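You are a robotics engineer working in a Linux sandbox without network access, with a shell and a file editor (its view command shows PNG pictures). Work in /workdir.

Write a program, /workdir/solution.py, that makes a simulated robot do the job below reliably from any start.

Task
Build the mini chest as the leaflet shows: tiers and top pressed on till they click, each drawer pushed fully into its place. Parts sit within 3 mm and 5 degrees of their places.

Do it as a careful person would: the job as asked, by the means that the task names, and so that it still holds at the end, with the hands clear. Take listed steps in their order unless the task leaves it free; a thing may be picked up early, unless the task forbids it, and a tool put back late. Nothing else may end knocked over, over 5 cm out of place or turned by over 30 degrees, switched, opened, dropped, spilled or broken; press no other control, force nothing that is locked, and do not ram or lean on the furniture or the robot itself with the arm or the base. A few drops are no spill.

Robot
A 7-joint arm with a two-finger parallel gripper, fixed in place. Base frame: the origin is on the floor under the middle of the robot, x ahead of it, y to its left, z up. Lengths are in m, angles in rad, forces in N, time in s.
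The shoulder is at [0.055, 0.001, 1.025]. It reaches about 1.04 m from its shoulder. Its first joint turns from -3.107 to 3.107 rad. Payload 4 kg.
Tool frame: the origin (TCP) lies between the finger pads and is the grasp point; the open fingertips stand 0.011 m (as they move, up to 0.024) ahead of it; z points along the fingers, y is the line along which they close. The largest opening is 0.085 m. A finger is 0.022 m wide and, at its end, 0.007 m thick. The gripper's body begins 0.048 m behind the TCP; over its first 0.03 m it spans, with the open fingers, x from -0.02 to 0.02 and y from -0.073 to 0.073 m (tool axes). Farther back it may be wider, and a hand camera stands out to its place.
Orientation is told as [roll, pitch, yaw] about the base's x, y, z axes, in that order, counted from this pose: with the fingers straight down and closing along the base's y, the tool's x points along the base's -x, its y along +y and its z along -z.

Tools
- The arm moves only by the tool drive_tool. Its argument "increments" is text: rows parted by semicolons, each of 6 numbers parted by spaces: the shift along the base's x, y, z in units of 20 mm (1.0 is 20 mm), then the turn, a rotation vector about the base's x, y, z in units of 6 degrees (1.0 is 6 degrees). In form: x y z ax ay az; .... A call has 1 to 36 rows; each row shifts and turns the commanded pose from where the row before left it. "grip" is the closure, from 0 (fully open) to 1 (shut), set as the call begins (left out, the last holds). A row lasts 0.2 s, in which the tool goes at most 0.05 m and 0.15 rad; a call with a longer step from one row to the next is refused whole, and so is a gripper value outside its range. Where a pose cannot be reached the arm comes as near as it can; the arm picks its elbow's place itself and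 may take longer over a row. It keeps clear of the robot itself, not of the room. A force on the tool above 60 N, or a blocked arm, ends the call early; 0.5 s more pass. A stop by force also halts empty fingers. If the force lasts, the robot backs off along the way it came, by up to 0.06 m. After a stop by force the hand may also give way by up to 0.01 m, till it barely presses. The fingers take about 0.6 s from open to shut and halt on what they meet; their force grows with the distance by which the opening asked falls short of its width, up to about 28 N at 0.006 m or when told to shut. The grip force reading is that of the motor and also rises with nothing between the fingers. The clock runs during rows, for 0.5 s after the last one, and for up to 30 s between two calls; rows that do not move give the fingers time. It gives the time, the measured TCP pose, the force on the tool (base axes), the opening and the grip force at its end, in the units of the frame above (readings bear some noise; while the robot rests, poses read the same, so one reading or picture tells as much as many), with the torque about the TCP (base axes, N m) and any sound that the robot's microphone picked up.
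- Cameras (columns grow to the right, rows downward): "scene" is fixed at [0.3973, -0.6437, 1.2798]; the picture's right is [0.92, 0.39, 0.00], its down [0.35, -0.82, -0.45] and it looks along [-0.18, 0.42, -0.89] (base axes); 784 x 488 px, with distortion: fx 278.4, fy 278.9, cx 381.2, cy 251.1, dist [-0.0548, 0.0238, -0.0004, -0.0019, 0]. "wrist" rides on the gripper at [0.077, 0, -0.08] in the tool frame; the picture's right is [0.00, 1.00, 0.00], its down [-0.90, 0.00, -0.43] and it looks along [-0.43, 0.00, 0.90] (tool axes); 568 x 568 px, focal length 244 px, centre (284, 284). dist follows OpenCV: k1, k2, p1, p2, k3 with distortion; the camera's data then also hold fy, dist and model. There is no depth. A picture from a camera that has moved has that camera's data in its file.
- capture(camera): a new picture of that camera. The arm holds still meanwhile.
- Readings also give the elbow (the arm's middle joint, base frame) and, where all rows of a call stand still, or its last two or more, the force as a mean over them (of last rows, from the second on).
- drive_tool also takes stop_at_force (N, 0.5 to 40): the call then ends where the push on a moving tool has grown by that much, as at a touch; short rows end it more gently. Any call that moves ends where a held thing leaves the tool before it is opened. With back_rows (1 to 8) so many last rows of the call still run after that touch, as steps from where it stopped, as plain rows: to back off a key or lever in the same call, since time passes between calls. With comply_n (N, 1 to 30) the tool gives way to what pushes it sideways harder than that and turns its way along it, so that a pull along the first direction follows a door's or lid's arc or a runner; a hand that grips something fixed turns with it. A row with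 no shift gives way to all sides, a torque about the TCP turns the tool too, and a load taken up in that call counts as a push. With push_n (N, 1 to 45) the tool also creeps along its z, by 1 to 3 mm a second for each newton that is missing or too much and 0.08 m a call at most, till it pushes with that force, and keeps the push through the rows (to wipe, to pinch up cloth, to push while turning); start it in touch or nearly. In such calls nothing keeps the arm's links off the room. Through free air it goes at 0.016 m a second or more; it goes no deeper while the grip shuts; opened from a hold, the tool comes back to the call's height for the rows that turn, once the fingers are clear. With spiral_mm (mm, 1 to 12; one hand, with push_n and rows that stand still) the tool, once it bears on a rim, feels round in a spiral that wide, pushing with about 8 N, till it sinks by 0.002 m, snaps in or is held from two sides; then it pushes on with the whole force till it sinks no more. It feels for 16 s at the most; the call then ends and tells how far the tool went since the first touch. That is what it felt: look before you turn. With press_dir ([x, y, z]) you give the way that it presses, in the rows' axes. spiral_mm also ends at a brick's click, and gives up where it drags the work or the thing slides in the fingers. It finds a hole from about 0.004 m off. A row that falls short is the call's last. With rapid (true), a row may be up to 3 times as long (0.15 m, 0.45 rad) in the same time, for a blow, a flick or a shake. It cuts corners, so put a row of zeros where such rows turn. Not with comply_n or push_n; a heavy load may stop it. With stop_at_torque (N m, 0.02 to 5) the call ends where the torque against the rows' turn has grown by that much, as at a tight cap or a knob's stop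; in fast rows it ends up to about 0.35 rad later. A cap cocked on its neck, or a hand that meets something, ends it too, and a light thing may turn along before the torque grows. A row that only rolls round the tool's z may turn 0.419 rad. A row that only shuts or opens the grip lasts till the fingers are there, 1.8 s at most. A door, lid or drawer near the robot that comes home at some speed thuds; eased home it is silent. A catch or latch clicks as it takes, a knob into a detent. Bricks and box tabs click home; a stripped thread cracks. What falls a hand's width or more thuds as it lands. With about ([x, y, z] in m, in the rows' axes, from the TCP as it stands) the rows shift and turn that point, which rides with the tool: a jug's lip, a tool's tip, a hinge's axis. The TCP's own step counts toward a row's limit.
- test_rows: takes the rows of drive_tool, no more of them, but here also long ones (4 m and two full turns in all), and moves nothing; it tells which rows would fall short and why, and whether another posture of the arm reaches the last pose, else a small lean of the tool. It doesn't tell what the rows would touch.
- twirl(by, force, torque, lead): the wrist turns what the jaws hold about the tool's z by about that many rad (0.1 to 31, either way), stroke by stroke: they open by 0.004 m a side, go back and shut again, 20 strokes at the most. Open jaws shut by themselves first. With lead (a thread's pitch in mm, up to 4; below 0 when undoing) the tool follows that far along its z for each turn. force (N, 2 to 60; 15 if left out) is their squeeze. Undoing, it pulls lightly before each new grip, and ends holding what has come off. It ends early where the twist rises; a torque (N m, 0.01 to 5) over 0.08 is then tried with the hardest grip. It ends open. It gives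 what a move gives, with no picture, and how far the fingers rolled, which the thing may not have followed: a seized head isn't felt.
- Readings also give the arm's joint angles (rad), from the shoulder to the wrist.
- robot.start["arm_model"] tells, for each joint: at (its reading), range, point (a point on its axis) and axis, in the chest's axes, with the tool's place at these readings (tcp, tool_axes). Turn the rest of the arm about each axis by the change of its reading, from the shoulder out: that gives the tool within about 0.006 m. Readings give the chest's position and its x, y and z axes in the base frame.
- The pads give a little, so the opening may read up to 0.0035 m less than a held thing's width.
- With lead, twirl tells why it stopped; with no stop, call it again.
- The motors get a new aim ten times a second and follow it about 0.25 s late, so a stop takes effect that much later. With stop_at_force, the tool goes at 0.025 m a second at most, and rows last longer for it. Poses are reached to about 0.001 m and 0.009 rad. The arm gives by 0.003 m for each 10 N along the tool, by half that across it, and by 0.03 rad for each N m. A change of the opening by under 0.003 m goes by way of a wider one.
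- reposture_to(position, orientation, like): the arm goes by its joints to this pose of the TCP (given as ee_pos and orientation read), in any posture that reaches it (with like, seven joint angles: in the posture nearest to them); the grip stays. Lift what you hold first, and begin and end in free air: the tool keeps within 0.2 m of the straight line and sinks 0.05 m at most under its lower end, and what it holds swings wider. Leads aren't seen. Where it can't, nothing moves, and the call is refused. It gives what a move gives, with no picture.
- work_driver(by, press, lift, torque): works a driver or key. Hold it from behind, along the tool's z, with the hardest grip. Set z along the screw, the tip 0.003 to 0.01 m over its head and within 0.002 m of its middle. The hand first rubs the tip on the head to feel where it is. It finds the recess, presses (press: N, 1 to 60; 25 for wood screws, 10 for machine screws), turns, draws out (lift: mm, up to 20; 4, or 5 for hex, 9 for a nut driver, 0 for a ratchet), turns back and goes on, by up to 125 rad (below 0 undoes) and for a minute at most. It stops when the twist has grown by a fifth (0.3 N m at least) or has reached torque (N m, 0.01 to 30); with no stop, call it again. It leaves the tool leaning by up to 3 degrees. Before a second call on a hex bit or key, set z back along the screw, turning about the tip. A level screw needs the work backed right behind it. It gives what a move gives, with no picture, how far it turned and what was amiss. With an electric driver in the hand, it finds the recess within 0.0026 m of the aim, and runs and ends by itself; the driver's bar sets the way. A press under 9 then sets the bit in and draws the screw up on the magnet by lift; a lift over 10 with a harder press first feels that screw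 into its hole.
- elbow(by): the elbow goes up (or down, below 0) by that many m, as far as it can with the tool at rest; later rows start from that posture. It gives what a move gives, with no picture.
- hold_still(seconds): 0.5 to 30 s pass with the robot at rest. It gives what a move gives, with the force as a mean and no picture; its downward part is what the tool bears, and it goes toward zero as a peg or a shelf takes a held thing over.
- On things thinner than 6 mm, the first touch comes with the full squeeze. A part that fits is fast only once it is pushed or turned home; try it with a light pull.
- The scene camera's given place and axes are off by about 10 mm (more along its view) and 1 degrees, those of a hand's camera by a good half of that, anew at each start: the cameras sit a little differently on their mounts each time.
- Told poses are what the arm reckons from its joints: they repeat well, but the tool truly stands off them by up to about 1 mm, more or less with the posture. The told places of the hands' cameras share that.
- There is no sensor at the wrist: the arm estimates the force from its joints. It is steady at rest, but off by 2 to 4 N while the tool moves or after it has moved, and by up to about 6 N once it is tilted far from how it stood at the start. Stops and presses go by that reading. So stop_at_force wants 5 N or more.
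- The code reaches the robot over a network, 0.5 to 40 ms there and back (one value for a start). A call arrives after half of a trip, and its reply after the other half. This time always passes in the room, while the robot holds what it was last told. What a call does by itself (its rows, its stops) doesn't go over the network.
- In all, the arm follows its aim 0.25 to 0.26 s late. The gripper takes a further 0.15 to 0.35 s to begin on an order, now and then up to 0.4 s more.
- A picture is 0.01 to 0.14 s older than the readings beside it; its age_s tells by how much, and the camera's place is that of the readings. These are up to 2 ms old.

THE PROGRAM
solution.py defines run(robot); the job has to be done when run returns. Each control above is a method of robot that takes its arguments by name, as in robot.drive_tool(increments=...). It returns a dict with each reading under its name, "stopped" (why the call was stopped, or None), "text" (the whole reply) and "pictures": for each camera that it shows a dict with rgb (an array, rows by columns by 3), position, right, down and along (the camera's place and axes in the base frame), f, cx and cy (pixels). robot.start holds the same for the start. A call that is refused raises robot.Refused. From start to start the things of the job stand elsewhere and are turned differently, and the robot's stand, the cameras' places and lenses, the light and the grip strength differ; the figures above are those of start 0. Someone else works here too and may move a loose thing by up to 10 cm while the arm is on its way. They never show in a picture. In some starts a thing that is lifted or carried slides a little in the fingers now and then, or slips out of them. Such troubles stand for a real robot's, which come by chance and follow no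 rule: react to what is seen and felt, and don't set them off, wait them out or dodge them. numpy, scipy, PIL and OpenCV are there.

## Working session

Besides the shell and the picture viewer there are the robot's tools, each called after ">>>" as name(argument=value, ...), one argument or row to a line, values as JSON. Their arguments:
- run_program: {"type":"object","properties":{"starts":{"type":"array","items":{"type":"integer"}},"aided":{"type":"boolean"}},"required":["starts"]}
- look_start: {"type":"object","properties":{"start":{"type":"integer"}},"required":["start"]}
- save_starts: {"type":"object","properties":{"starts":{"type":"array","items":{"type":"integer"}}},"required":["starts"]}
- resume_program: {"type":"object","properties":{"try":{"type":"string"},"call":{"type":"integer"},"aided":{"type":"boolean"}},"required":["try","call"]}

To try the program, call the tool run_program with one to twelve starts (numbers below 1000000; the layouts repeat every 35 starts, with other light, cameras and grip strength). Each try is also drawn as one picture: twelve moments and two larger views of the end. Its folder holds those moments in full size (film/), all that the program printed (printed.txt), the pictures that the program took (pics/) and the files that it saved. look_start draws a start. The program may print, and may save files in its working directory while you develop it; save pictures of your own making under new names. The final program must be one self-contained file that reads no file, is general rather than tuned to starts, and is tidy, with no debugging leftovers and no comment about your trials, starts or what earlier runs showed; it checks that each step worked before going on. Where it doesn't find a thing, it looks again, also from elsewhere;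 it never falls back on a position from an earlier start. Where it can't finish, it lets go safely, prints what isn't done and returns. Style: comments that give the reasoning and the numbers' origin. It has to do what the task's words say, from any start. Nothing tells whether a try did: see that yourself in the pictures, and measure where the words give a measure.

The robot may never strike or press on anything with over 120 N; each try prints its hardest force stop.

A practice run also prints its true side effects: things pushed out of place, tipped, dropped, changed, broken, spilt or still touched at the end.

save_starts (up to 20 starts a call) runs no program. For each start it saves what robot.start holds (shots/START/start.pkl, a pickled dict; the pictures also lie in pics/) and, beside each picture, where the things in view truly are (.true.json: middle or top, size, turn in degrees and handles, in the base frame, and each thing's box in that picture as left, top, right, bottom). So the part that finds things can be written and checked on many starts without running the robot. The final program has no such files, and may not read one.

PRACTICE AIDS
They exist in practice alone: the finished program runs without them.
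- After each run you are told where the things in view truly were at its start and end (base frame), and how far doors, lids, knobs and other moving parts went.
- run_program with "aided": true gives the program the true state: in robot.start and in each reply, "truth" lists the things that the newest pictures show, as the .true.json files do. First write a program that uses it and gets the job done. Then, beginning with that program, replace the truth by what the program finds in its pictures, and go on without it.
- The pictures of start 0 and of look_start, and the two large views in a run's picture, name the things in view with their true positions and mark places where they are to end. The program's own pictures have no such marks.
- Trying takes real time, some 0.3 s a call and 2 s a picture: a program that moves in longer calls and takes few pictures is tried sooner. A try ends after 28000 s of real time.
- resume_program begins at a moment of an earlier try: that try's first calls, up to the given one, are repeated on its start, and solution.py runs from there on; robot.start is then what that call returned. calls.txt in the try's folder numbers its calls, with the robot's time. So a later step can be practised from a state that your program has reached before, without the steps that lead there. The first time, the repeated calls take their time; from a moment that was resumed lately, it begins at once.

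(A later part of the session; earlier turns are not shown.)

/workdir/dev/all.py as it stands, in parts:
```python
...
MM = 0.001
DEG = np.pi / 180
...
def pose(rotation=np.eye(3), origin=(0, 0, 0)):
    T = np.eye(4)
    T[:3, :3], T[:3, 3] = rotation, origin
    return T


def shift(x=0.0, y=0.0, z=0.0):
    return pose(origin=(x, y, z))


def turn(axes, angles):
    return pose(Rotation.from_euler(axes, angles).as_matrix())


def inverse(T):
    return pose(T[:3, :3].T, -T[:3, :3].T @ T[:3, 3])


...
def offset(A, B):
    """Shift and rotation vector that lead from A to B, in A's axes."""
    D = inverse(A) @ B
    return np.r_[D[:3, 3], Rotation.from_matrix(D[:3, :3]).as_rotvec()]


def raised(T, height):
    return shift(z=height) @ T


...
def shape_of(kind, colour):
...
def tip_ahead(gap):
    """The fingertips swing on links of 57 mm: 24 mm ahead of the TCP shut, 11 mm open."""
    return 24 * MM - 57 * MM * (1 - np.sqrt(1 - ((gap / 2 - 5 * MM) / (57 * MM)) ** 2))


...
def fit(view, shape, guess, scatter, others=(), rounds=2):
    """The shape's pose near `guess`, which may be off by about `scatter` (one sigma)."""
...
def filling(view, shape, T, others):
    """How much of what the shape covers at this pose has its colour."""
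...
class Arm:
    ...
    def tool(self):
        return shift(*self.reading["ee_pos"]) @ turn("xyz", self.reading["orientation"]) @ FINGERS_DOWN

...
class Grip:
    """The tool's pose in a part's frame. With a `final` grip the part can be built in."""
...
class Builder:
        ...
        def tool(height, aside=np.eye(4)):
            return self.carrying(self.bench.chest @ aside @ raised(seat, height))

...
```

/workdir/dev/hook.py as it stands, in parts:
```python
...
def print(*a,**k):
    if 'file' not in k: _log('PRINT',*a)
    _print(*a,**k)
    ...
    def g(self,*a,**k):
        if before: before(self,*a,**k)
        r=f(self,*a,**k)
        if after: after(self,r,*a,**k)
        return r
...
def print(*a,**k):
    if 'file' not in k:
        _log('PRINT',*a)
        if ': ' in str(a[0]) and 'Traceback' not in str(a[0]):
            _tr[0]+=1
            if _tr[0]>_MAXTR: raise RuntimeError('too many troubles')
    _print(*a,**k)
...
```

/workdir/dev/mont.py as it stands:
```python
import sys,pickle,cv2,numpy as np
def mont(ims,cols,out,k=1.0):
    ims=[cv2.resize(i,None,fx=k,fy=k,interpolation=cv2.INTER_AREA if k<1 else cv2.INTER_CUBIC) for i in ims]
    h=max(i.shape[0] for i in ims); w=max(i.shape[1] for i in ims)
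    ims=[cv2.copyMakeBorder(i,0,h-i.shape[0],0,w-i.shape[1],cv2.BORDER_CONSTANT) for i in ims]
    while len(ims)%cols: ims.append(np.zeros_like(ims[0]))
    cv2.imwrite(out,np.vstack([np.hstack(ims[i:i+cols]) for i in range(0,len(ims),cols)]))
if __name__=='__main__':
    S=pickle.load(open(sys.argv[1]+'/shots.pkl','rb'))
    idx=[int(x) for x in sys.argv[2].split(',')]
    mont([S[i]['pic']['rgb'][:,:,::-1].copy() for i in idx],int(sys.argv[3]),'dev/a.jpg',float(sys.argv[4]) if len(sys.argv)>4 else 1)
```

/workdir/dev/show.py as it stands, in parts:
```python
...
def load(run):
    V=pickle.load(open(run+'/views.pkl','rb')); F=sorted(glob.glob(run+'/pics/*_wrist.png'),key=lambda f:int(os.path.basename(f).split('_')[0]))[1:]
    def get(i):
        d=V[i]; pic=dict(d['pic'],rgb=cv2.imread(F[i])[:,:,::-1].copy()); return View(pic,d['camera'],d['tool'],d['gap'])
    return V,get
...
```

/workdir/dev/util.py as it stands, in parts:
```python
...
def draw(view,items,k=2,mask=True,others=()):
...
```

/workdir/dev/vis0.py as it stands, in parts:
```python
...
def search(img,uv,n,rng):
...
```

```bash
cd /workdir; ls runs | tail -12; awk '$1>405 && $1<500' runs/030_start34/log.txt | cut -c1-230 | head -120; cat dev/show.py
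```

```text
029_start32
029_start33
029_start34
029_start9
030_start1
030_start10
030_start28
030_start3
030_start31
030_start34
030_start4
030_start6
 405.5   move 39 {'opening': None, 'rest': 2} at [ 166.6 -136.7   79.4] err [197.   -7.8 -27.4] F [0.7 1.8 0.7] gap 0.0 q [-0.1  0.3  0.9  0.6]  stopped in row 20: the held thing left the tool; the commanded pose is 3.5s
 405.5 PRINT left drawer of row 2: the orange drawer slipped out of the fingers
 405.5   test True 0.9s
 408.7   move 11 {'opening': 0.085, 'rest': 2} at [ 185.2 -236.7  220. ] err [ 1.3 -0.9  0. ] F [-0.9 -1.2  0.2] gap 0.0853 q [-0.1  0.   1.   0.4]   1.7s
 408.7 view 46
 408.7     meas orange drawer q 0.86 vis 1.00 fill 0.99 (216.2 -166.0 0.2 | 0.0 0.1 -175.4) search
 408.7     meas orange drawer q 0.18 vis 1.00 fill 0.62 (213.9 -134.9 0.4 | -0.0 -0.4 4.3) search
 408.7     meas orange drawer q 0.45 vis 1.00 fill 0.87 (218.4 -192.2 0.5 | 0.0 -0.4 4.7) search
 408.7   test True 0.6s
 408.7   test True 0.2s
 408.7 TAKE orange drawer (-301.1 -71.8 0.7 | -0.2 -0.2 170.3) grip w 54 lean 10.0 final True
 414.3   move 19 {'opening': 0.085, 'rest': 2} at [-296.5  -44.7   85.6] err [-0.3 -0.8  1.1] F [-0.4 -0.8  0.6] gap 0.0853 q [-0.1 -0.   1.4 -0.7]   2.3s
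 414.3 view 47
 414.3     meas orange drawer q 0.86 vis 1.00 fill 0.98 (-300.8 -74.5 0.7 | 0.1 0.0 170.7) 
 415.9   move 1 {'opening': 0.067, 'rest': 3} at [-294.   -38.8   74.1] err [ 0.9 -0.2  0.5] F [-0.4 -1.3  1.4] gap 0.0671 q [-0.1 -0.   1.3 -0.7]   0.8s
 418.4   move 1 {'stop_at_force': 9} at [-295.9  -46.8   28.9] err [ 0.4 -0.3 -0.4] F [ 0.8 -1.6 -0.5] gap 0.0671 q [-0.1 -0.   1.2 -0.7]   1.4s
 420.1   move 1 {'opening': 0, 'rest': 3} at [-295.9  -46.7   29.1] err [ 0.1 -0.1  0. ] F [ 1.1 -1.3 -0.4] gap 0.0541 q [-0.1 -0.   1.2 -0.7]   1.7s
 420.1   test True 0.3s
 427.3   move 30 {'opening': None, 'rest': 2} at [ -31.8 -129.2  106.8] err [-0.6 -0.4 -0. ] F [ 0.4 -1.3 -0.8] gap 0.0541 q [-0.8  0.9  0.7  2.1]   8.2s
 428.8   move 1 {'stop_at_force': 9} at [ -31.2 -129.3   86.7] err [-0.1 -0.5 -0.1] F [ 0.1 -0.6  0.3] gap 0.0541 q [-0.8  1.   0.7  2.1]   2.7s
 428.8 view 48
 428.8     held q 0.15 vis 0.80 (-7.7 12.2 7.3 | -0.4 -0.1 -179.6) in chest (-38.2 -90.6 65.0 | -0.4 -0.1 -179.8) ['0.13', '0.13', '0.15']
 428.8 PRINT left drawer of row 2: the orange drawer does not sit in the fingers as it was taken
 428.8 PUT orange drawer ['(-30.0 -126.0 0.0 | 0.0 0.0 0.0)', '(-30.0 -126.0 0.0 | 0.0 0.0 90.0)', '(-30.0 -126.0 0.0 | 0.0 0.0 -90.0)', '(60.0 -148.0 0.0 | 0.0 0.0 30.0)']
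 428.8   test True 0.9s
 431.6   move 5 {'rest': 2} at [ -31.7 -147.8   83.2] err [-1.7  6.6  9.5] F [-0.1  3.9 15.9] gap 0.0541 q [-0.8  1.   0.6  2. ]   2.7s
 431.6 PRINT left drawer of row 2: a move fell short (None)
 431.6 PUT orange drawer ['(-30.0 -126.0 0.0 | 0.0 0.0 0.0)', '(-30.0 -126.0 0.0 | 0.0 0.0 90.0)', '(-30.0 -126.0 0.0 | 0.0 0.0 -90.0)', '(60.0 -148.0 0.0 | 0.0 0.0 30.0)']
 431.6   test True 0.8s
 434.0   move 5 {'rest': 2} at [ -31.6 -153.1   80.6] err [-1.6  1.3  6.9] F [-1.1  2.6 33.5] gap 0.0541 q [-0.8  1.   0.6  2. ]   2.6s
 435.3   move 1 {'stop_at_force': 6} at [ -31.4 -153.7   71.8] err [-1.4  0.7 43.6] F [ 0.4  1.1 -0.4] gap 0.0541 q [-0.7  1.1  0.6  2. ]  stopped in row 1: the force on the tool changed by as much as was aske 1.5s
 436.3   move 1 {'stop_at_force': 6} at [ -31.7 -153.4   70. ] err [-1.7  1.  41.8] F [0.1 1.3 1.1] gap 0.0541 q [-0.7  1.1  0.6  2. ]  stopped in row 1: the force on the tool changed by as much as was aske 1.2s
 438.0   move 1 {'opening': 0.067, 'rest': 3} at [ -31.7 -153.4   70. ] err [0. 0. 0.] F [0.3 1.4 0.5] gap 0.0668 q [-0.7  1.1  0.6  2. ]   1.4s
 439.1   move 1 {} at [ -31.8 -162.2  113.8] err [-0.1 -0.7 -0.5] F [ 1.2 -0.9 -1.1] gap 0.0668 q [-0.9  0.9  0.7  2.1]   0.7s
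 439.1   test True 0.2s
 446.1   move 30 {'opening': 0.085, 'rest': 2} at [378.1  13.3 220. ] err [0.2 0.  0. ] F [ 1.  -0.4  0.7] gap 0.0853 q [-0.2  0.1  1.6  0.5]   3.7s
 446.1 view 49
 446.1     meas yellow drawer q 0.82 vis 1.00 fill 1.00 (377.1 88.1 0.2 | 0.0 0.0 -122.4) search
 446.1     meas yellow drawer q 0.29 vis 1.00 fill 0.81 (348.6 106.1 0.1 | 0.0 0.0 -122.3) search
 446.1     meas yellow drawer q 0.40 vis 1.00 fill 0.91 (395.6 76.4 0.1 | -0.0 0.0 -122.4) search
 446.1     meas orange drawer q 0.21 vis 0.41 fill 0.74 (-27.6 -169.1 0.2 | -0.0 0.0 171.1) search
 446.1     meas orange drawer q 0.41 vis 0.27 fill 0.92 (-3.5 -210.9 9.2 | -14.1 -2.2 37.9) search
 446.1     meas orange drawer q 0.67 vis 0.79 fill 0.96 (1.0 -175.0 42.2 | 149.4 22.5 125.0) search
 446.1     meas orange drawer q 0.62 vis 0.46 fill 0.99 (-0.1 -164.5 55.0 | 159.7 9.3 104.2) search
 446.1     meas orange drawer q 0.52 vis 0.45 fill 0.98 (2.9 -192.3 22.8 | -41.2 54.1 114.2) search
 446.1     meas orange drawer q 0.21 vis 0.41 fill 0.74 (-27.6 -169.1 0.2 | -0.0 0.0 171.1) search
 446.1     meas orange drawer q 0.41 vis 0.27 fill 0.92 (-3.5 -210.9 9.2 | -14.1 -2.2 37.9) search
 446.1   test True 1.2s
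 453.3   move 21 {'opening': 0.085, 'rest': 2} at [-151.8 -180.8  220.2] err [-0.4  0.2  0.2] F [-0.3 -1.3 -0.4] gap 0.0853 q [-0.3  0.2  1.1 -0.6]   2.7s
 453.3 view 50
 453.3     meas white drawer q 0.69 vis 1.00 fill 0.99 (-22.3 -81.9 0.5 | 0.2 0.3 90.0) search
 453.3     meas white drawer q 0.28 vis 0.85 fill 0.97 (-419.8 -147.8 -0.1 | 0.1 0.1 -0.1) search
 453.3     meas white drawer q 0.22 vis 0.77 fill 0.99 (-436.9 -177.9 0.1 | -0.0 0.0 155.6) search
 453.3     meas orange drawer q 0.77 vis 1.00 fill 0.99 (-32.1 -201.5 0.2 | -0.1 -0.2 0.5) search
 453.3     meas orange drawer q 0.10 vis 1.00 fill 0.49 (-32.3 -161.9 0.0 | 0.0 0.0 -180.0) search
 453.3     meas orange drawer q 0.30 vis 1.00 fill 0.84 (-31.6 -246.1 0.4 | -0.2 -0.2 0.8) search
 453.3     meas orange drawer q 0.12 vis 1.00 fill 0.70 (-63.2 -217.9 -0.1 | 0.1 -0.0 91.7) search
 453.3     meas orange drawer q 0.04 vis 0.80 fill 0.46 (-61.5 -223.1 0.1 | 0.1 -0.0 101.1) search
 453.3   test True 0.9s
 457.6   move 8 {'opening': 0.085, 'rest': 2} at [ -30.  -203.1  219.8] err [-0.  -0.1 -0.2] F [ 1.2 -0.6 -0.5] gap 0.0853 q [-0.3  0.1  1.  -0.3]   1.3s
 457.6 view 51
 457.6     meas white drawer q 0.75 vis 1.00 fill 1.00 (-22.0 -81.3 0.1 | 0.0 0.0 90.0) 
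 457.6     meas orange drawer q 0.76 vis 1.00 fill 0.98 (-32.2 -203.1 -2.9 | -3.1 0.1 0.3) 
 457.6     meas orange drawer q 0.83 vis 0.99 fill 0.99 (216.2 -166.4 0.0 | 0.0 0.1 -175.4) search
 457.6     meas orange drawer q 0.30 vis 0.91 fill 0.71 (214.1 -140.7 0.2 | -0.0 -0.3 4.5) search
 457.6     meas orange drawer q 0.39 vis 1.00 fill 0.88 (218.5 -196.9 -0.0 | 0.0 0.1 -176.0) search
 457.6   test True 0.7s
 457.6   test True 0.2s
 457.6 TAKE orange drawer (216.2 -166.4 0.0 | 0.0 0.1 -175.4) grip w 54 lean 10.0 final True
 462.1   move 12 {'opening': 0.085, 'rest': 2} at [ 213.4 -138.    83.8] err [-0.4  0.1  0.1] F [-1.1 -1.5  0. ] gap 0.0853 q [-0.2  0.2  1.   0.3]   2.0s
 462.1 view 52
 462.1     meas orange drawer q 0.84 vis 1.00 fill 0.99 (216.1 -166.5 0.6 | 0.1 0.0 -175.3) 
 463.6   move 1 {'opening': 0.067, 'rest': 3} at [ 213.4 -129.8   73.4] err [ 0.3  0.5 -0.1] F [ 0.5 -0.5  0. ] gap 0.0671 q [-0.1  0.2  1.   0.3]   0.9s
 466.1   move 1 {'stop_at_force': 9} at [ 213.9 -138.7   29.9] err [ 0.1 -0.5  0.7] F [ 0.3 -0.4 -1.6] gap 0.0671 q [-0.1  0.2  0.9  0.2]   1.4s
 467.9   move 1 {'opening': 0, 'rest': 3} at [ 213.9 -138.2   29. ] err [ 0.1  0.2 -0.6] F [ 0.8 -0.5 -1.7] gap 0.0541 q [-0.1  0.2  0.9  0.2]   2.1s
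 467.9   test True 0.3s
 474.6   move 28 {'opening': None, 'rest': 2} at [ -30.6 -128.1  106.8] err [0.4 0.8 0. ] F [-1.1 -0.3 -0.5] gap 0.0541 q [-0.9  1.   0.7  2.1]   7.2s
 476.1   move 1 {'stop_at_force': 9} at [ -30.9 -128.6   87.3] err [0.  0.3 0.5] F [ 0.2 -0.9 -0.7] gap 0.0541 q [-0.9  1.   0.7  2. ]   1.2s
 476.1 view 53
 476.1     held q 0.74 vis 0.73 (0.3 -0.6 0.2 | 0.5 -0.5 -179.7) in chest (-29.9 -102.7 58.5 | 0.5 0.0 -179.5) ['0.69', '0.69', '0.74']
 476.1     chest q 0.76 vis 0.12 (-0.0 2.2 0.5 | 0.0 0.5 0.1)
 476.1   test True 0.4s
 477.4   move 1 {'step': 0.01} at [ -29.6 -121.8   86.3] err [ 0.5  0.6 -0.4] F [-0.1 -0.5  0.3] gap 0.0541 q [-0.8  1.   0.7  2. ]   0.8s
 478.4   move 1 {'step': 0.01} at [ -30.4 -119.8   86.6] err [-0.3 -0.4 -0.1] F [-0.3 -0.7  0.2] gap 0.0541 q [-0.8  1.   0.7  2. ]   1.4s
 479.3   move 1 {'step': 0.01} at [ -30.6 -116.7   86.6] err [-0.5 -0.4 -0.1] F [-0.1 -0.4  0.6] gap 0.0541 q [-0.8  1.   0.7  2. ]   0.8s
 481.0   move 1 {'stop_at_force': 6, 'step': 0.002} at [ -30.2 -106.6   86.4] err [-0.1  0.8 -0.4] F [-0.6 -0.   0.5] gap 0.0541 q [-0.8  1.   0.7  2.1]   1.4s
 481.0 view 54
 481.0     TILT 0.00
 483.9   move 1 {'stop_at_force': 9, 'step': 0.005} at [-30.3 -63.9  86.7] err [-0.2 -0.6 -0.1] F [ 1.3  1.3 -0.3] gap 0.0541 q [-0.8  1.   0.8  2.2]   4.1s
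 485.7   move 1 {'opening': 0.067, 'rest': 3} at [-30.3 -63.9  86.7] err [-0.1 -0.3 -0. ] F [0.4 1.1 0.1] gap 0.0676 q [-0.8  1.   0.8  2.2]   1.4s
 487.2   move 1 {'step': 0.015} at [ -29.4 -111.9   97.2] err [ 0.  -0.   0.1] F [1.6 0.8 1.4] gap 0.0676 q [-0.9  1.   0.7  2.1]   0.9s
 489.1   move 1 {'opening': 0, 'rest': 3} at [ -29.6 -111.9   97.1] err [-0.2  0.1 -0.1] F [1.3 0.5 1.4] gap 0.0 q [-0.9  1.   0.7  2.1]   1.1s
 491.4   move 1 {'stop_at_force': 9, 'step': 0.005} at [-29.6 -71.8  97.1] err [-0.2  0.1 -0. ] F [1.3 0.1 0.1] gap 0.0 q [-0.9  0.9  0.8  2.2]   3.5s
 492.9   move 1 {'stop_at_force': 6, 'step': 0.0015} at [-29.3 -68.9  97.1] err [ 0.2 -2.5 -0. ] F [ 1.  -4.1  1.2] gap 0.0 q [-0.9  0.9  0.8  2.2]   2.4s
 494.2   move 1 {'step': 0.01} at [-29.  -86.9  97.2] err [0.3 2.  0.1] F [0.1 0.6 1.1] gap 0.0 q [-0.9  1.   0.8  2.2]   1.5s
 494.2   test True 0.2s
 496.7   move 6 {'opening': 0.085, 'rest': 2} at [  2.2 -96.8 200.4] err [0.5 1.2 0. ] F [-1.   0.1 -1.3] gap 0.0853 q [-1.   0.9  0.7  2.2]   1.7s
 496.7 view 55
 496.7     meas white drawer q 0.78 vis 1.00 fill 0.99 (-21.7 -80.4 -0.1 | 0.0 -0.0 89.8) 
 496.7     chest q 0.56 vis 0.95 (-0.2 2.0 0.2 | 0.1 0.4 -0.1)
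 496.7 OUT orange drawer 0.0 fill 0.96
 496.7 STEP right drawer of row 2 cpu 58 wall 555
 496.7   test True 1.4s
 496.7 TAKE yellow drawer (377.1 88.1 0.2 | 0.0 0.0 -122.4) grip w 3 lean -10.0 final False
# usage: show.py RUN i,j,k cols scale
exec(open('/workdir/dev/util.py').read())
def load(run):
    V=pickle.load(open(run+'/views.pkl','rb')); F=sorted(glob.glob(run+'/pics/*_wrist.png'),key=lambda f:int(os.path.basename(f).split('_')[0]))[1:]
    def get(i):
        d=V[i]; pic=dict(d['pic'],rgb=cv2.imread(F[i])[:,:,::-1].copy()); return View(pic,d['camera'],d['tool'],d['gap'])
    return V,get
if __name__=='__main__':
    run=glob.glob('/workdir/runs/'+sys.argv[1]+'*')[0]; V,get=load(run); ims=[]; k=float(sys.argv[4]) if len(sys.argv)>4 else 1
    for i in map(int,sys.argv[2].split(',')):
        v=get(i); fits=V[i]['fits'] if len(sys.argv)<6 else []
        hid=lambda tag:[(s[0],T) for t,s,T,q in fits if t!=tag and t in('held','chest')]
        im=draw(v,[(Shape(*s),T,'%.2f'%q,hid(t)) for t,s,T,q in fits if q>.3],max(k,1),mask=False); cv2.putText(im,str(i),(5,25),0,.9,(0,0,255),2); ims.append(im)
    mont(ims,int(sys.argv[3]),'/workdir/dev/a.jpg',min(k,1))
```

```bash
cd /workdir; for d in runs/02[6-9]_* runs/030_*; do echo "== $d"; grep -h "PRINT" $d/log.txt | cut -c1-140; done | head -150
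```

```text
== runs/026_start11
 205.7 PRINT left drawer of row 1: the yellow drawer lies otherwise than it seemed
 393.3 PRINT left drawer of row 2: the orange drawer does not go into its bay
 393.3 PRINT left drawer of row 2: the arm finds no way there
 393.3 PRINT left drawer of row 2: the arm finds no way there
 393.3 PRINT left drawer of row 2: the arm finds no way there
 393.3 PRINT left drawer of row 2: the arm finds no way there
 393.3 PRINT left drawer of row 2: the arm finds no way there
 393.3 PRINT left drawer of row 2: the arm finds no way there
 393.3 PRINT left drawer of row 2: the arm finds no way there
 393.3 PRINT left drawer of row 2: the arm finds no way there
 393.3 PRINT left drawer of row 2: the arm finds no way there
 393.3 PRINT left drawer of row 2: the arm finds no way there
 393.3 PRINT left drawer of row 2: the arm finds no way there
 407.2 PRINT Not done: left drawer of row 2, right drawer of row 2, left drawer of row 3, right drawer of row 3, last check
== runs/026_start13
 465.2 PRINT The chest is built.
== runs/026_start16
 335.5 PRINT right drawer of row 2: the yellow drawer lies otherwise than it seemed
 393.5 PRINT left drawer of row 3: the white drawer slipped out of the fingers
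 525.5 PRINT The chest is built.
== runs/026_start17
 152.8 PRINT top: the white top slipped out of the fingers
 215.9 PRINT top: no white top is to be seen
 269.9 PRINT top: no white top is to be seen
 334.3 PRINT top: no white top is to be seen
 388.3 PRINT top: no white top is to be seen
 442.0 PRINT top: no white top is to be seen
 495.9 PRINT top: no white top is to be seen
 565.0 PRINT top: no white top is to be seen
 618.8 PRINT top: no white top is to be seen
 673.6 PRINT top: no white top is to be seen
 727.9 PRINT top: no white top is to be seen
 796.0 PRINT top: no white top is to be seen
 800.5 PRINT Not done: top, look at the chest, left drawer of row 1, right drawer of row 1, left drawer of row 2, right drawer of row 2, lef
== runs/026_start18
 114.8 PRINT pink tier: the fingers did not close on the pink tier
 121.6 PRINT pink tier: the pink tier lies otherwise than it seemed
 292.8 PRINT left drawer of row 2: the orange drawer slipped out of the fingers
 354.9 PRINT right drawer of row 2: the yellow drawer does not show in the fingers as it should
 393.6 PRINT right drawer of row 2: the yellow drawer does not show in the fingers as it should
 396.7 PRINT right drawer of row 2: the yellow drawer does not show in the fingers as it should
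 399.2 PRINT right drawer of row 2: the yellow drawer does not show in the fingers as it should
 501.6 PRINT right drawer of row 3: the orange drawer lies otherwise than it seemed
 541.5 PRINT The chest is built.
== runs/026_start19
   6.2 PRINT finding the plinth: the arm finds no way there
   9.6 PRINT finding the plinth: the arm finds no way there
  12.8 PRINT finding the plinth: the arm finds no way there
  16.1 PRINT finding the plinth: the arm finds no way there
  19.4 PRINT finding the plinth: the arm finds no way there
  22.6 PRINT finding the plinth: the arm finds no way there
  25.9 PRINT finding the plinth: the arm finds no way there
  29.2 PRINT finding the plinth: the arm finds no way there
  32.2 PRINT finding the plinth: the arm finds no way there
 212.9 PRINT pink tier: the pink tier slipped out of the fingers
 283.3 PRINT left drawer of row 1: the white drawer slipped out of the fingers
 577.3 PRINT The chest is built.
== runs/026_start20
 274.2 PRINT right drawer of row 1: the fingers did not close on the white drawer
 563.6 PRINT The chest is built.
== runs/026_start21
 521.2 PRINT The chest is built.
== runs/026_start24
 194.6 PRINT left drawer of row 1: the fingers met something on the way to the white drawer
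 197.2 PRINT left drawer of row 1: the white drawer lies otherwise than it seemed
 520.4 PRINT The chest is built.
== runs/026_start25
 116.3 PRINT pink tier: the pink tier lies otherwise than it seemed
 475.6 PRINT The chest is built.
== runs/026_start26
 367.4 PRINT right drawer of row 2: the yellow drawer slipped out of the fingers
 506.3 PRINT The chest is built.
== runs/026_start9
 120.5 PRINT pink tier: the pink tier lies otherwise than it seemed
 132.8 PRINT pink tier: the pink tier slipped out of the fingers
 265.8 PRINT right drawer of row 1: the white drawer slipped out of the fingers
 302.1 PRINT right drawer of row 1: the white drawer slipped out of the fingers
 377.9 PRINT left drawer of row 2: the orange drawer slipped out of the fingers
 419.4 PRINT right drawer of row 2: no grip reaches the yellow drawer
 427.1 PRINT right drawer of row 2: no grip reaches the yellow drawer
 429.9 PRINT right drawer of row 2: no grip reaches the yellow drawer
 437.2 PRINT right drawer of row 2: no grip reaches the yellow drawer
 440.9 PRINT right drawer of row 2: no grip reaches the yellow drawer
 443.7 PRINT right drawer of row 2: no grip reaches the yellow drawer
 446.4 PRINT right drawer of row 2: no grip reaches the yellow drawer
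 453.9 PRINT right drawer of row 2: no grip reaches the yellow drawer
 457.6 PRINT right drawer of row 2: no grip reaches the yellow drawer
 460.4 PRINT right drawer of row 2: no grip reaches the yellow drawer
== runs/027_start0
 502.4 PRINT The chest is built.
== runs/027_start11
 205.3 PRINT left drawer of row 1: the yellow drawer lies otherwise than it seemed
 363.6 PRINT left drawer of row 2: the orange drawer does not sit in the fingers as it was taken
 458.2 PRINT right drawer of row 2: the yellow drawer slipped out of the fingers
 650.3 PRINT The chest is built.
== runs/027_start17
  71.3 PRINT purple tier: the purple tier does not sit in the fingers as it was taken
 190.0 PRINT top: the white top slipped out of the fingers
 370.5 PRINT left drawer of row 2: the orange drawer lies otherwise than it seemed
 597.4 PRINT The chest is built.
== runs/027_start19
 190.9 PRINT top: the white top slipped out of the fingers
 493.3 PRINT The chest is built.
== runs/027_start22
 184.0 PRINT left drawer of row 1: the yellow drawer does not sit in the fingers as it was taken
 195.8 PRINT left drawer of row 1: a move fell short (None)
 239.6 PRINT left drawer of row 1: the yellow drawer slipped out of the fingers
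 282.9 PRINT left drawer of row 1: the white drawer lies otherwise than it seemed
 474.2 PRINT right drawer of row 2: the fingers met something on the way to the yellow drawer
 620.6 PRINT right drawer of row 3: the orange drawer does not go into its bay
 640.7 PRINT right drawer of row 3: the orange drawer slipped out of the fingers
 721.1 PRINT The chest is built.
== runs/027_start9
 266.7 PRINT right drawer of row 1: the white drawer does not sit in the fingers as it was taken
 328.8 PRINT left drawer of row 2: the orange drawer slipped out of the fingers
 369.7 PRINT right drawer of row 2: no grip reaches the yellow drawer
 377.9 PRINT right drawer of row 2: no grip reaches the yellow drawer
 381.4 PRINT right drawer of row 2: no grip reaches the yellow drawer
 384.7 PRINT right drawer of row 2: no grip reaches the yellow drawer
 391.3 PRINT right drawer of row 2: no grip reaches the yellow drawer
 394.6 PRINT right drawer of row 2: no grip reaches the yellow drawer
 398.0 PRINT right drawer of row 2: no grip reaches the yellow drawer
 401.3 PRINT right drawer of row 2: no grip reaches the yellow drawer
 408.0 PRINT right drawer of row 2: no grip reaches the yellow drawer
 411.3 PRINT right drawer of row 2: no grip reaches the yellow drawer
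 414.6 PRINT right drawer of row 2: no grip reaches the yellow drawer
 417.9 PRINT right drawer of row 2: no grip reaches the yellow drawer
 427.8 PRINT Not done: right drawer of row 2, left drawer of row 3, right drawer of row 3, last check
== runs/028_start22
== runs/029_start23
 444.0 PRINT right drawer of row 3: the orange drawer lies otherwise than it seemed
 483.5 PRINT The chest is built.
== runs/029_start27
 549.9 PRINT The chest is built.
== runs/029_start28
  79.8 PRINT teal tier: no grip reaches the teal tier
 426.6 PRINT left drawer of row 3: the white drawer does not sit in the fingers as it was taken
 513.6 PRINT The chest is built.
== runs/029_start29
 219.3 PRINT left drawer of row 1: the yellow drawer lies otherwise than it seemed
 228.1 PRINT left drawer of row 1: the yellow drawer lies otherwise than it seemed
 364.3 PRINT right drawer of row 2: the yellow drawer slipped out of the fingers
 402.9 PRINT right drawer of row 2: the yellow drawer does not sit in the fingers as it was taken
 543.5 PRINT The chest is built.
== runs/029_start30
  81.9 PRINT purple tier: the purple tier lies otherwise than it seemed
 479.5 PRINT The chest is built.
== runs/029_start31
 303.6 PRINT right drawer of row 2: no grip reaches the yellow drawer
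```

```bash
cd /workdir; cat > dev/slips.py <<'E'
import glob,re,sys
for f in sorted(glob.glob('runs/*/log.txt')):
    if int(f.split('/')[1][:3])<int(sys.argv[1]): continue
    L=open(f).read().split('\n')
    for i,l in enumerate(L):
        m=re.search(r'PRINT .*: the (\w+ \w+) (slipped|does not sit)',l)
        if m:
            at=[x for x in L[:i] if ' move ' in x][-1]; at=re.search(r'at (\[.*?\])',at).group(1)
            tk=[x for x in L[:i] if 'TAKE' in x][-1].split('grip')[1]
            if m.group(2)=='slipped':
                ms=[x for x in L[i:i+60] if 'meas '+m.group(1) in x]
                ms=sorted(ms[:10],key=lambda x:-float(x.split(' q ')[1][:4]))
                print(f.split('/')[1],l[:6],m.group(1),'SLIP',at,tk[:18],'->',ms[0].split(' q ')[1] if ms else None)
            else:
                h=[x for x in L[:i] if 'held q' in x][-1]
                print(f.split('/')[1],l[:6],m.group(1),'slide',at,tk[:18],h.split('held')[1].split('in chest')[0])
E
python3 dev/slips.py 15
```

```text
024_start11  118.5 pink tier SLIP [ 172.9 -103.8   87.3]  w 5 lean 0 final  -> 0.90 vis 0.95 fill 0.96 (175.0 13.0 0.6 | 0.0 0.1 3.5) 
024_start15   63.9 purple tier SLIP [120.7 -97.2  99.5]  w 5 lean 0 final  -> 0.86 vis 1.00 fill 0.97 (173.1 -134.7 0.3 | -0.2 -0.1 94.2) search
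024_start7  251.8 yellow drawer SLIP [ 328.3 -103.7   82.3]  w 54 lean 25 fina -> 0.79 vis 1.00 fill 0.96 (351.2 -60.5 0.7 | -0.2 -0.0 -134.8) 
024_start7  521.3 orange drawer SLIP [  56.9 -136.4   74.9]  w 54 lean 10 fina -> 0.68 vis 1.00 fill 0.94 (44.0 -141.2 0.6 | 0.1 0.0 89.4) search
026_start16  393.5 white drawer SLIP [ -27.7 -129.4  106.4]  w 54 lean 10.0 fi -> 0.82 vis 1.00 fill 1.00 (50.2 -117.6 1.0 | 0.2 0.1 15.8) search
026_start17  152.8 white top SLIP [  0.7   1.9 187.6]  w 5 lean 0.0 fina -> 0.60 vis 0.44 fill 0.99 (67.1 -38.9 0.0 | -0.0 -0.0 -176.8) search
026_start18  292.8 orange drawer SLIP [ -82.3 -131.8   81.1]  w 54 lean 10.0 fi -> 0.80 vis 1.00 fill 0.97 (-149.1 -125.4 0.7 | 0.1 0.2 74.5) search
026_start19  212.9 pink tier SLIP [101.7 -81.7 159. ]  w 5 lean 0.0 fina -> 0.92 vis 0.94 fill 1.00 (170.1 -109.9 0.7 | -0.1 -0.0 0.0) 
026_start19  283.3 white drawer SLIP [ 149.5 -148.1   59.8]  w 54 lean 0.0 fin -> 0.84 vis 0.69 fill 1.00 (416.4 -183.5 -3.0 | -0.2 -9.8 158.5) 
026_start26  367.4 yellow drawer SLIP [  77.8 -130.8   75.3]  w 54 lean 10.0 fi -> 0.88 vis 1.00 fill 1.00 (87.1 -125.4 1.0 | 0.2 -0.0 74.8) search
026_start9  132.8 pink tier SLIP [ 92.2 -73.3 154.1]  w 5 lean 0.0 fina -> 0.93 vis 0.96 fill 0.99 (167.0 -125.9 0.2 | 0.1 0.1 -0.3) 
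026_start9  265.8 white drawer SLIP [ -45.3 -155.6   83.9]  w 54 lean 22.5 fi -> 0.90 vis 1.00 fill 1.00 (-196.1 -148.3 0.5 | 0.1 0.2 8.4) search
026_start9  302.1 white drawer SLIP [-121.7 -170.7   83.4]  w 54 lean 22.5 fi -> 0.84 vis 1.00 fill 1.00 (-105.3 -165.4 0.3 | -0.0 0.1 -76.6) search
026_start9  377.9 orange drawer SLIP [-144.7 -133.2   82.9]  w 54 lean 10.0 fi -> 0.84 vis 1.00 fill 0.98 (-202.2 -151.2 0.3 | 0.0 -0.0 133.1) search
027_start11  363.6 orange drawer slide [ -31.  -132.    88.1]  w 54 lean 10.0 fi  q 0.27 vis 0.79 (0.0 0.2 -3.6 | -1.4 -0.9 0.4) 
027_start11  458.2 yellow drawer SLIP [ 331.7 -109.4   74.5]  w 54 lean 10.0 fi -> 0.87 vis 1.00 fill 1.00 (317.6 -52.3 0.9 | -0.1 0.0 156.8) 
027_start17   71.3 purple tier slide [ 0.4  2.6 69.8]  w 5 lean 0.0 fina  q 0.70 vis 0.70 (-0.4 -0.9 -16.2 | 0.3 -0.1 0.1) 
027_start17  190.0 white top SLIP [-157.2 -128.    83.7]  w 5 lean 0.0 fina -> 0.82 vis 0.98 fill 1.00 (-153.8 -118.7 17.1 | 21.7 -0.0 165.8) 
027_start19  190.9 white top SLIP [ -46.1 -136.3  192. ]  w 5 lean 0.0 fina -> 0.85 vis 1.00 fill 1.00 (-66.1 -133.3 0.8 | -0.0 -0.0 -150.8) search
027_start22  184.0 yellow drawer slide [ -29.1 -140.6   48.7]  w 54 lean 22.5 fi  q 0.66 vis 0.88 (-0.4 0.4 -17.9 | -0.6 0.5 0.2) 
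027_start22  239.6 yellow drawer SLIP [   8.  -139.7  120.5]  w 54 lean 22.5 fi -> 0.88 vis 1.00 fill 1.00 (1.4 -118.1 1.0 | 0.2 -0.0 58.3) search
027_start22  640.7 orange drawer SLIP [  33.5 -136.2  106.6]  w 54 lean 10.0 fi -> 0.90 vis 1.00 fill 0.99 (108.1 -103.3 1.1 | 0.0 -0.1 0.5) search
027_start9  266.7 white drawer slide [  29.9 -138.7   50.3]  w 54 lean 22.5 fi  q 0.79 vis 0.87 (0.1 1.2 -16.1 | -5.6 -0.2 -0.2) 
027_start9  328.8 orange drawer SLIP [-175.1 -133.4   84. ]  w 54 lean 10.0 fi -> 0.90 vis 1.00 fill 0.99 (-215.0 -149.6 0.4 | 0.0 -0.0 156.9) search
029_start28  426.6 white drawer slide [ -30.7 -129.4  127.8]  w 54 lean 10.0 fi  q 0.79 vis 0.81 (-0.3 -8.3 -17.1 | -25.6 1.0 -0.1) 
029_start29  364.3 yellow drawer SLIP [372.   46.1 100.7]  w 3 lean -45.0 fi -> 0.89 vis 1.00 fill 1.00 (331.0 51.1 0.6 | -0.1 0.0 -90.0) 
029_start29  402.9 yellow drawer slide [  30.7 -134.9   88.4]  w 54 lean 10.0 fi  q 0.73 vis 0.83 (-0.4 -2.2 -5.4 | -7.6 0.1 0.3) 
030_start10   79.9 purple tier SLIP [ 144.7 -115.5  100.5]  w 5 lean 0.0 fina -> 0.75 vis 0.94 fill 1.00 (203.8 -176.9 0.5 | 0.1 -0.0 -89.9) 
030_start10  245.8 yellow drawer SLIP [-184.4 -156.3   79. ]  w 54 lean 25.0 fi -> 0.83 vis 1.00 fill 0.98 (-310.5 -162.6 0.8 | -0.1 0.0 84.3) 
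030_start10  334.6 white drawer slide [  30.4 -134.6   48.5]  w 54 lean 25.0 fi  q 0.86 vis 0.78 (0.2 0.3 -12.2 | 8.6 -0.1 -179.7) 
030_start10  377.5 white drawer slide [  29.2 -140.6   48.6]  w 54 lean 25.0 fi  q 0.85 vis 0.83 (0.4 2.1 -14.8 | 4.4 0.2 -179.9) 
030_start28  158.5 pink tier SLIP [172.7 -67.6  91. ]  w 5 lean 0.0 fina -> 0.95 vis 0.95 fill 0.99 (173.6 15.2 -0.2 | -0.0 -0.1 -0.1) 
030_start3  255.2 white drawer SLIP [ 355.1 -160.5   92.6]  w 54 lean 22.5 fi -> 0.91 vis 1.00 fill 0.99 (412.0 -168.0 -3.6 | -6.5 -0.7 -97.2) search
030_start3  377.6 yellow drawer SLIP [ 246.5 -136.4   80.3]  w 54 lean 25.0 fi -> 0.91 vis 1.00 fill 0.99 (279.1 -166.6 0.1 | 0.0 -0.0 165.1) search
030_start34  114.3 teal tier slide [ -0.3 -67.8 121.3]  w 5 lean -15.0 fi  q 0.80 vis 0.48 (-0.1 0.2 0.5 | -0.1 -0.1 0.1) 
030_start34  134.8 teal tier SLIP [ -1.6 -33.3 109.8]  w 5 lean 0.0 fina -> 0.81 vis 1.00 fill 1.00 (149.5 -125.0 0.5 | -0.1 0.0 0.2) search
030_start34  151.2 teal tier slide [ -0.  -32.8 123. ]  w 5 lean 0.0 fina  q 0.86 vis 0.47 (-0.1 -0.1 -11.6 | -0.6 -0.2 0.1) 
030_start34  405.5 orange drawer SLIP [ 166.6 -136.7   79.4]  w 54 lean 10.0 fi -> 0.86 vis 1.00 fill 0.99 (216.2 -166.0 0.2 | 0.0 0.1 -175.4) search
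030_start34  428.8 orange drawer slide [ -31.2 -129.3   86.7]  w 54 lean 10.0 fi  q 0.15 vis 0.80 (-7.7 12.2 7.3 | -0.4 -0.1 -179.6) 
030_start4  397.1 orange drawer slide [ -30.4 -129.6   86.8]  w 54 lean 10.0 fi  q 0.37 vis 0.82 (0.9 -5.1 -18.0 | -13.9 -0.8 -0.5) 
```

```bash
cd /workdir; python3 dev/show.py 030_start34 47,48,53 3 1 raw; cat dev/util.py | head -60
```

```text
import sys,pickle,json,time,glob,os
sys.path.insert(0,'/workdir/dev')
exec(compile(''.join(open(f).read() for f in sorted(glob.glob('/workdir/src/*.py'))),'/workdir/dev/all.py','exec'))
open('/workdir/dev/all.py','w').write(''.join(open(f).read() for f in sorted(glob.glob('/workdir/src/*.py'))))
from mont import mont
def toolof(ee,o): return shift(*ee)@turn('xyz',o)@FINGERS_DOWN
def draw(view,items,k=2,mask=True,others=()):
    im=cv2.resize(view.picture['rgb'][:,:,::-1],None,fx=k,fy=k,interpolation=cv2.INTER_CUBIC)
    if mask:
        c,_=cv2.findContours(cv2.resize(view.covered,None,fx=k,fy=k),cv2.RETR_LIST,cv2.CHAIN_APPROX_NONE); cv2.drawContours(im,c,-1,(255,255,0),1)
    for shape,T,label,*o in items:
        e=Edges(view,shape,T,o[0] if o else (),3); f,w=e.nearest(1.)
        for u,q in zip(e.pixels,w): cv2.circle(im,tuple(((u*k+(k-1)/2)*16).astype(int)),14,(0,255,0) if q>.5 else (0,255,255) if q>.2 else (0,0,255),-1,cv2.LINE_AA,4)
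        u=np.clip(view.pixels(T[None,:3,3])[0]*k,-1e4,1e4); cv2.putText(im,label,(int(u[0])-20,int(u[1])),0,.5,(255,0,0),2)
    return im
def truth(s):
    T={}
    for c in ('scene','wrist'):
        for i,x in enumerate(json.load(open(f'/workdir/shots/{s}/pics/000_{c}.true.json'))['things']): T[(x['name'],tuple(x['centre']))]=x
    return list(T.values())
```

View /workdir/dev/a.jpg

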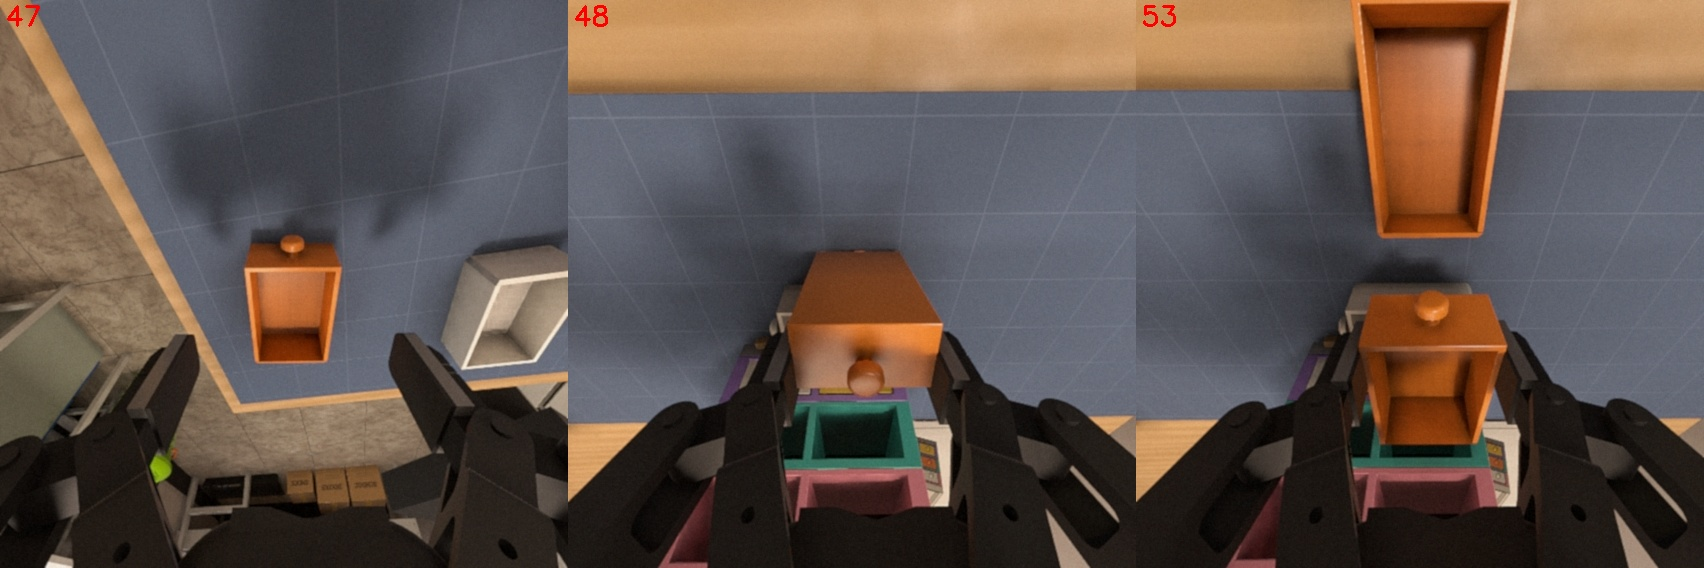

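```bash
cd /workdir; export OMP_NUM_THREADS=1; cat > dev/piv.py <<'E'
exec(open('/workdir/dev/show.py').read().split("if __name__")[0])
import re
cases=[]
for run,t in (('030_start34',428.8),('027_start11',363.6),('030_start4',397.1),('029_start28',426.6),('030_start10',334.6),('027_start22',184.0),('029_start29',402.9),('030_start34',476.1)):
    L=open(f'runs/{run}/log.txt').read().split('\n')
    i=[k for k,l in enumerate(L) if 'held q' in l and abs(float(l[:6])-t)<.05][-1]
    vi=int([l for l in L[:i] if ' view ' in l][-1].split()[-1])
    tk=[l for l in L[:i] if 'TAKE' in l][-1]; col=tk.split()[2]; lean=float(tk.split('lean')[1].split()[0])
    V,get=load('runs/'+run); v=get(vi); cases.append((run,t,v,col,lean))
ims=[]
for run,t,v,col,lean in cases:
    sh=shape_of('drawer',col); g=Grip((0,-25,8+.14*lean),90,lean,54,True); ih=inverse(g.pose)
    across=np.abs(g.pose[:3,1]); sc=np.r_[(9-8*across)*MM,(1+9*across)*DEG]
    t0=time.time(); out=[]
    for a in range(-100,101,20):
        pad=shift(z=tip_ahead(g.width)-6*MM)
        guess=raised(v.tool@pad@turn('y',a*DEG)@inverse(pad)@ih,-8*MM)
        f=fit(v,sh,guess,sc); fl=filling(v,sh,f.pose,()); out.append((f.quality*min(1,fl/.85)**2,a,f,fl))
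    out.sort(key=lambda e:-e[0])
    print(run,t,'%.1fs'%(time.time()-t0))
    for q,a,f,fl in out[:3]: print('   ',a,'q %.2f fill %.2f vis %.2f'%(f.quality,fl,f.visible),np.round(offset(v.tool@ih,f.pose)/np.r_[[MM]*3,[DEG]*3],1))
    ims.append(draw(v,[(sh,out[0][2].pose,'%.2f'%out[0][0])],1,mask=False))
mont(ims,4,'/workdir/dev/a.jpg',.8)
E
python3 dev/piv.py
```

```text
030_start34 428.8 0.4s
    80 q 0.68 fill 0.95 vis 0.79 [  0.5 -43.4 -13.5 -78.9  -0.1   0. ]
    100 q 0.67 fill 0.95 vis 0.79 [  0.5 -43.4 -13.4 -78.9  -0.1   0. ]
    60 q 0.46 fill 0.86 vis 0.75 [  0.5 -44.6  -7.8 -80.8   0.1  -0.1]
027_start11 363.6 0.4s
    0 q 0.86 fill 0.99 vis 0.82 [  0.2 -11.3 -24.1 -27.2  -0.5   0.1]
    20 q 0.86 fill 0.99 vis 0.82 [  0.2 -11.3 -24.1 -27.2  -0.5   0.1]
    40 q 0.44 fill 0.91 vis 0.81 [  0.3 -10.5 -20.1 -22.7  -0.6   0. ]
030_start4 397.1 0.4s
    20 q 0.72 fill 0.99 vis 0.85 [ -0.1 -13.  -27.2 -27.9  -0.    0.3]
    0 q 0.72 fill 0.99 vis 0.85 [ -0.1 -13.  -27.2 -27.9  -0.    0.3]
    -20 q 0.32 fill 0.92 vis 0.88 [  0.3  -4.3 -29.6 -22.4  -0.2  -0.1]
029_start28 426.6 0.4s
    40 q 0.87 fill 1.00 vis 0.81 [ -0.3  -8.3 -17.2 -25.6   1.    0.3]
    20 q 0.87 fill 1.00 vis 0.81 [ -0.4  -8.2 -17.2 -25.6   1.    0.3]
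    0 q 0.86 fill 1.00 vis 0.81 [ -0.3  -8.2 -17.2 -25.6   1.    0.3]
030_start10 334.6 0.4s
    20 q 0.80 fill 1.00 vis 0.82 [  0.2   0.2 -12.2  -8.7   0.1   0.3]
    0 q 0.80 fill 1.00 vis 0.82 [  0.2   0.2 -12.2  -8.7   0.1   0.3]
    -20 q 0.76 fill 1.00 vis 0.82 [  0.1   0.4 -12.3  -8.3   0.3   0.3]
027_start22 184.0 0.4s
    20 q 0.76 fill 1.00 vis 0.88 [ -0.3   6.5 -18.3  -0.4   0.5   0.4]
    0 q 0.76 fill 1.00 vis 0.88 [ -0.3   6.5 -18.3  -0.4   0.5   0.4]
    -20 q 0.76 fill 1.00 vis 0.88 [ -0.3   6.5 -18.3  -0.4   0.5   0.4]
029_start29 402.9 0.4s
    20 q 0.73 fill 0.99 vis 0.83 [-0.3  2.7 -5.4 -7.6  0.   0.3]
    0 q 0.73 fill 0.99 vis 0.83 [-0.3  2.7 -5.4 -7.6  0.   0.3]
    -20 q 0.42 fill 1.00 vis 0.87 [ 0.9 10.  -9.  -7.6  0.1  0.3]
030_start34 476.1 0.4s
    -20 q 0.69 fill 0.99 vis 0.78 [ 0.3 -0.7  0.3 -0.5  0.4  0.3]
    0 q 0.69 fill 1.00 vis 0.78 [ 0.3 -0.8  0.3 -0.6  0.3  0.3]
    20 q 0.68 fill 0.99 vis 0.78 [ 0.3 -0.7  0.2 -0.5  0.4  0.3]
```

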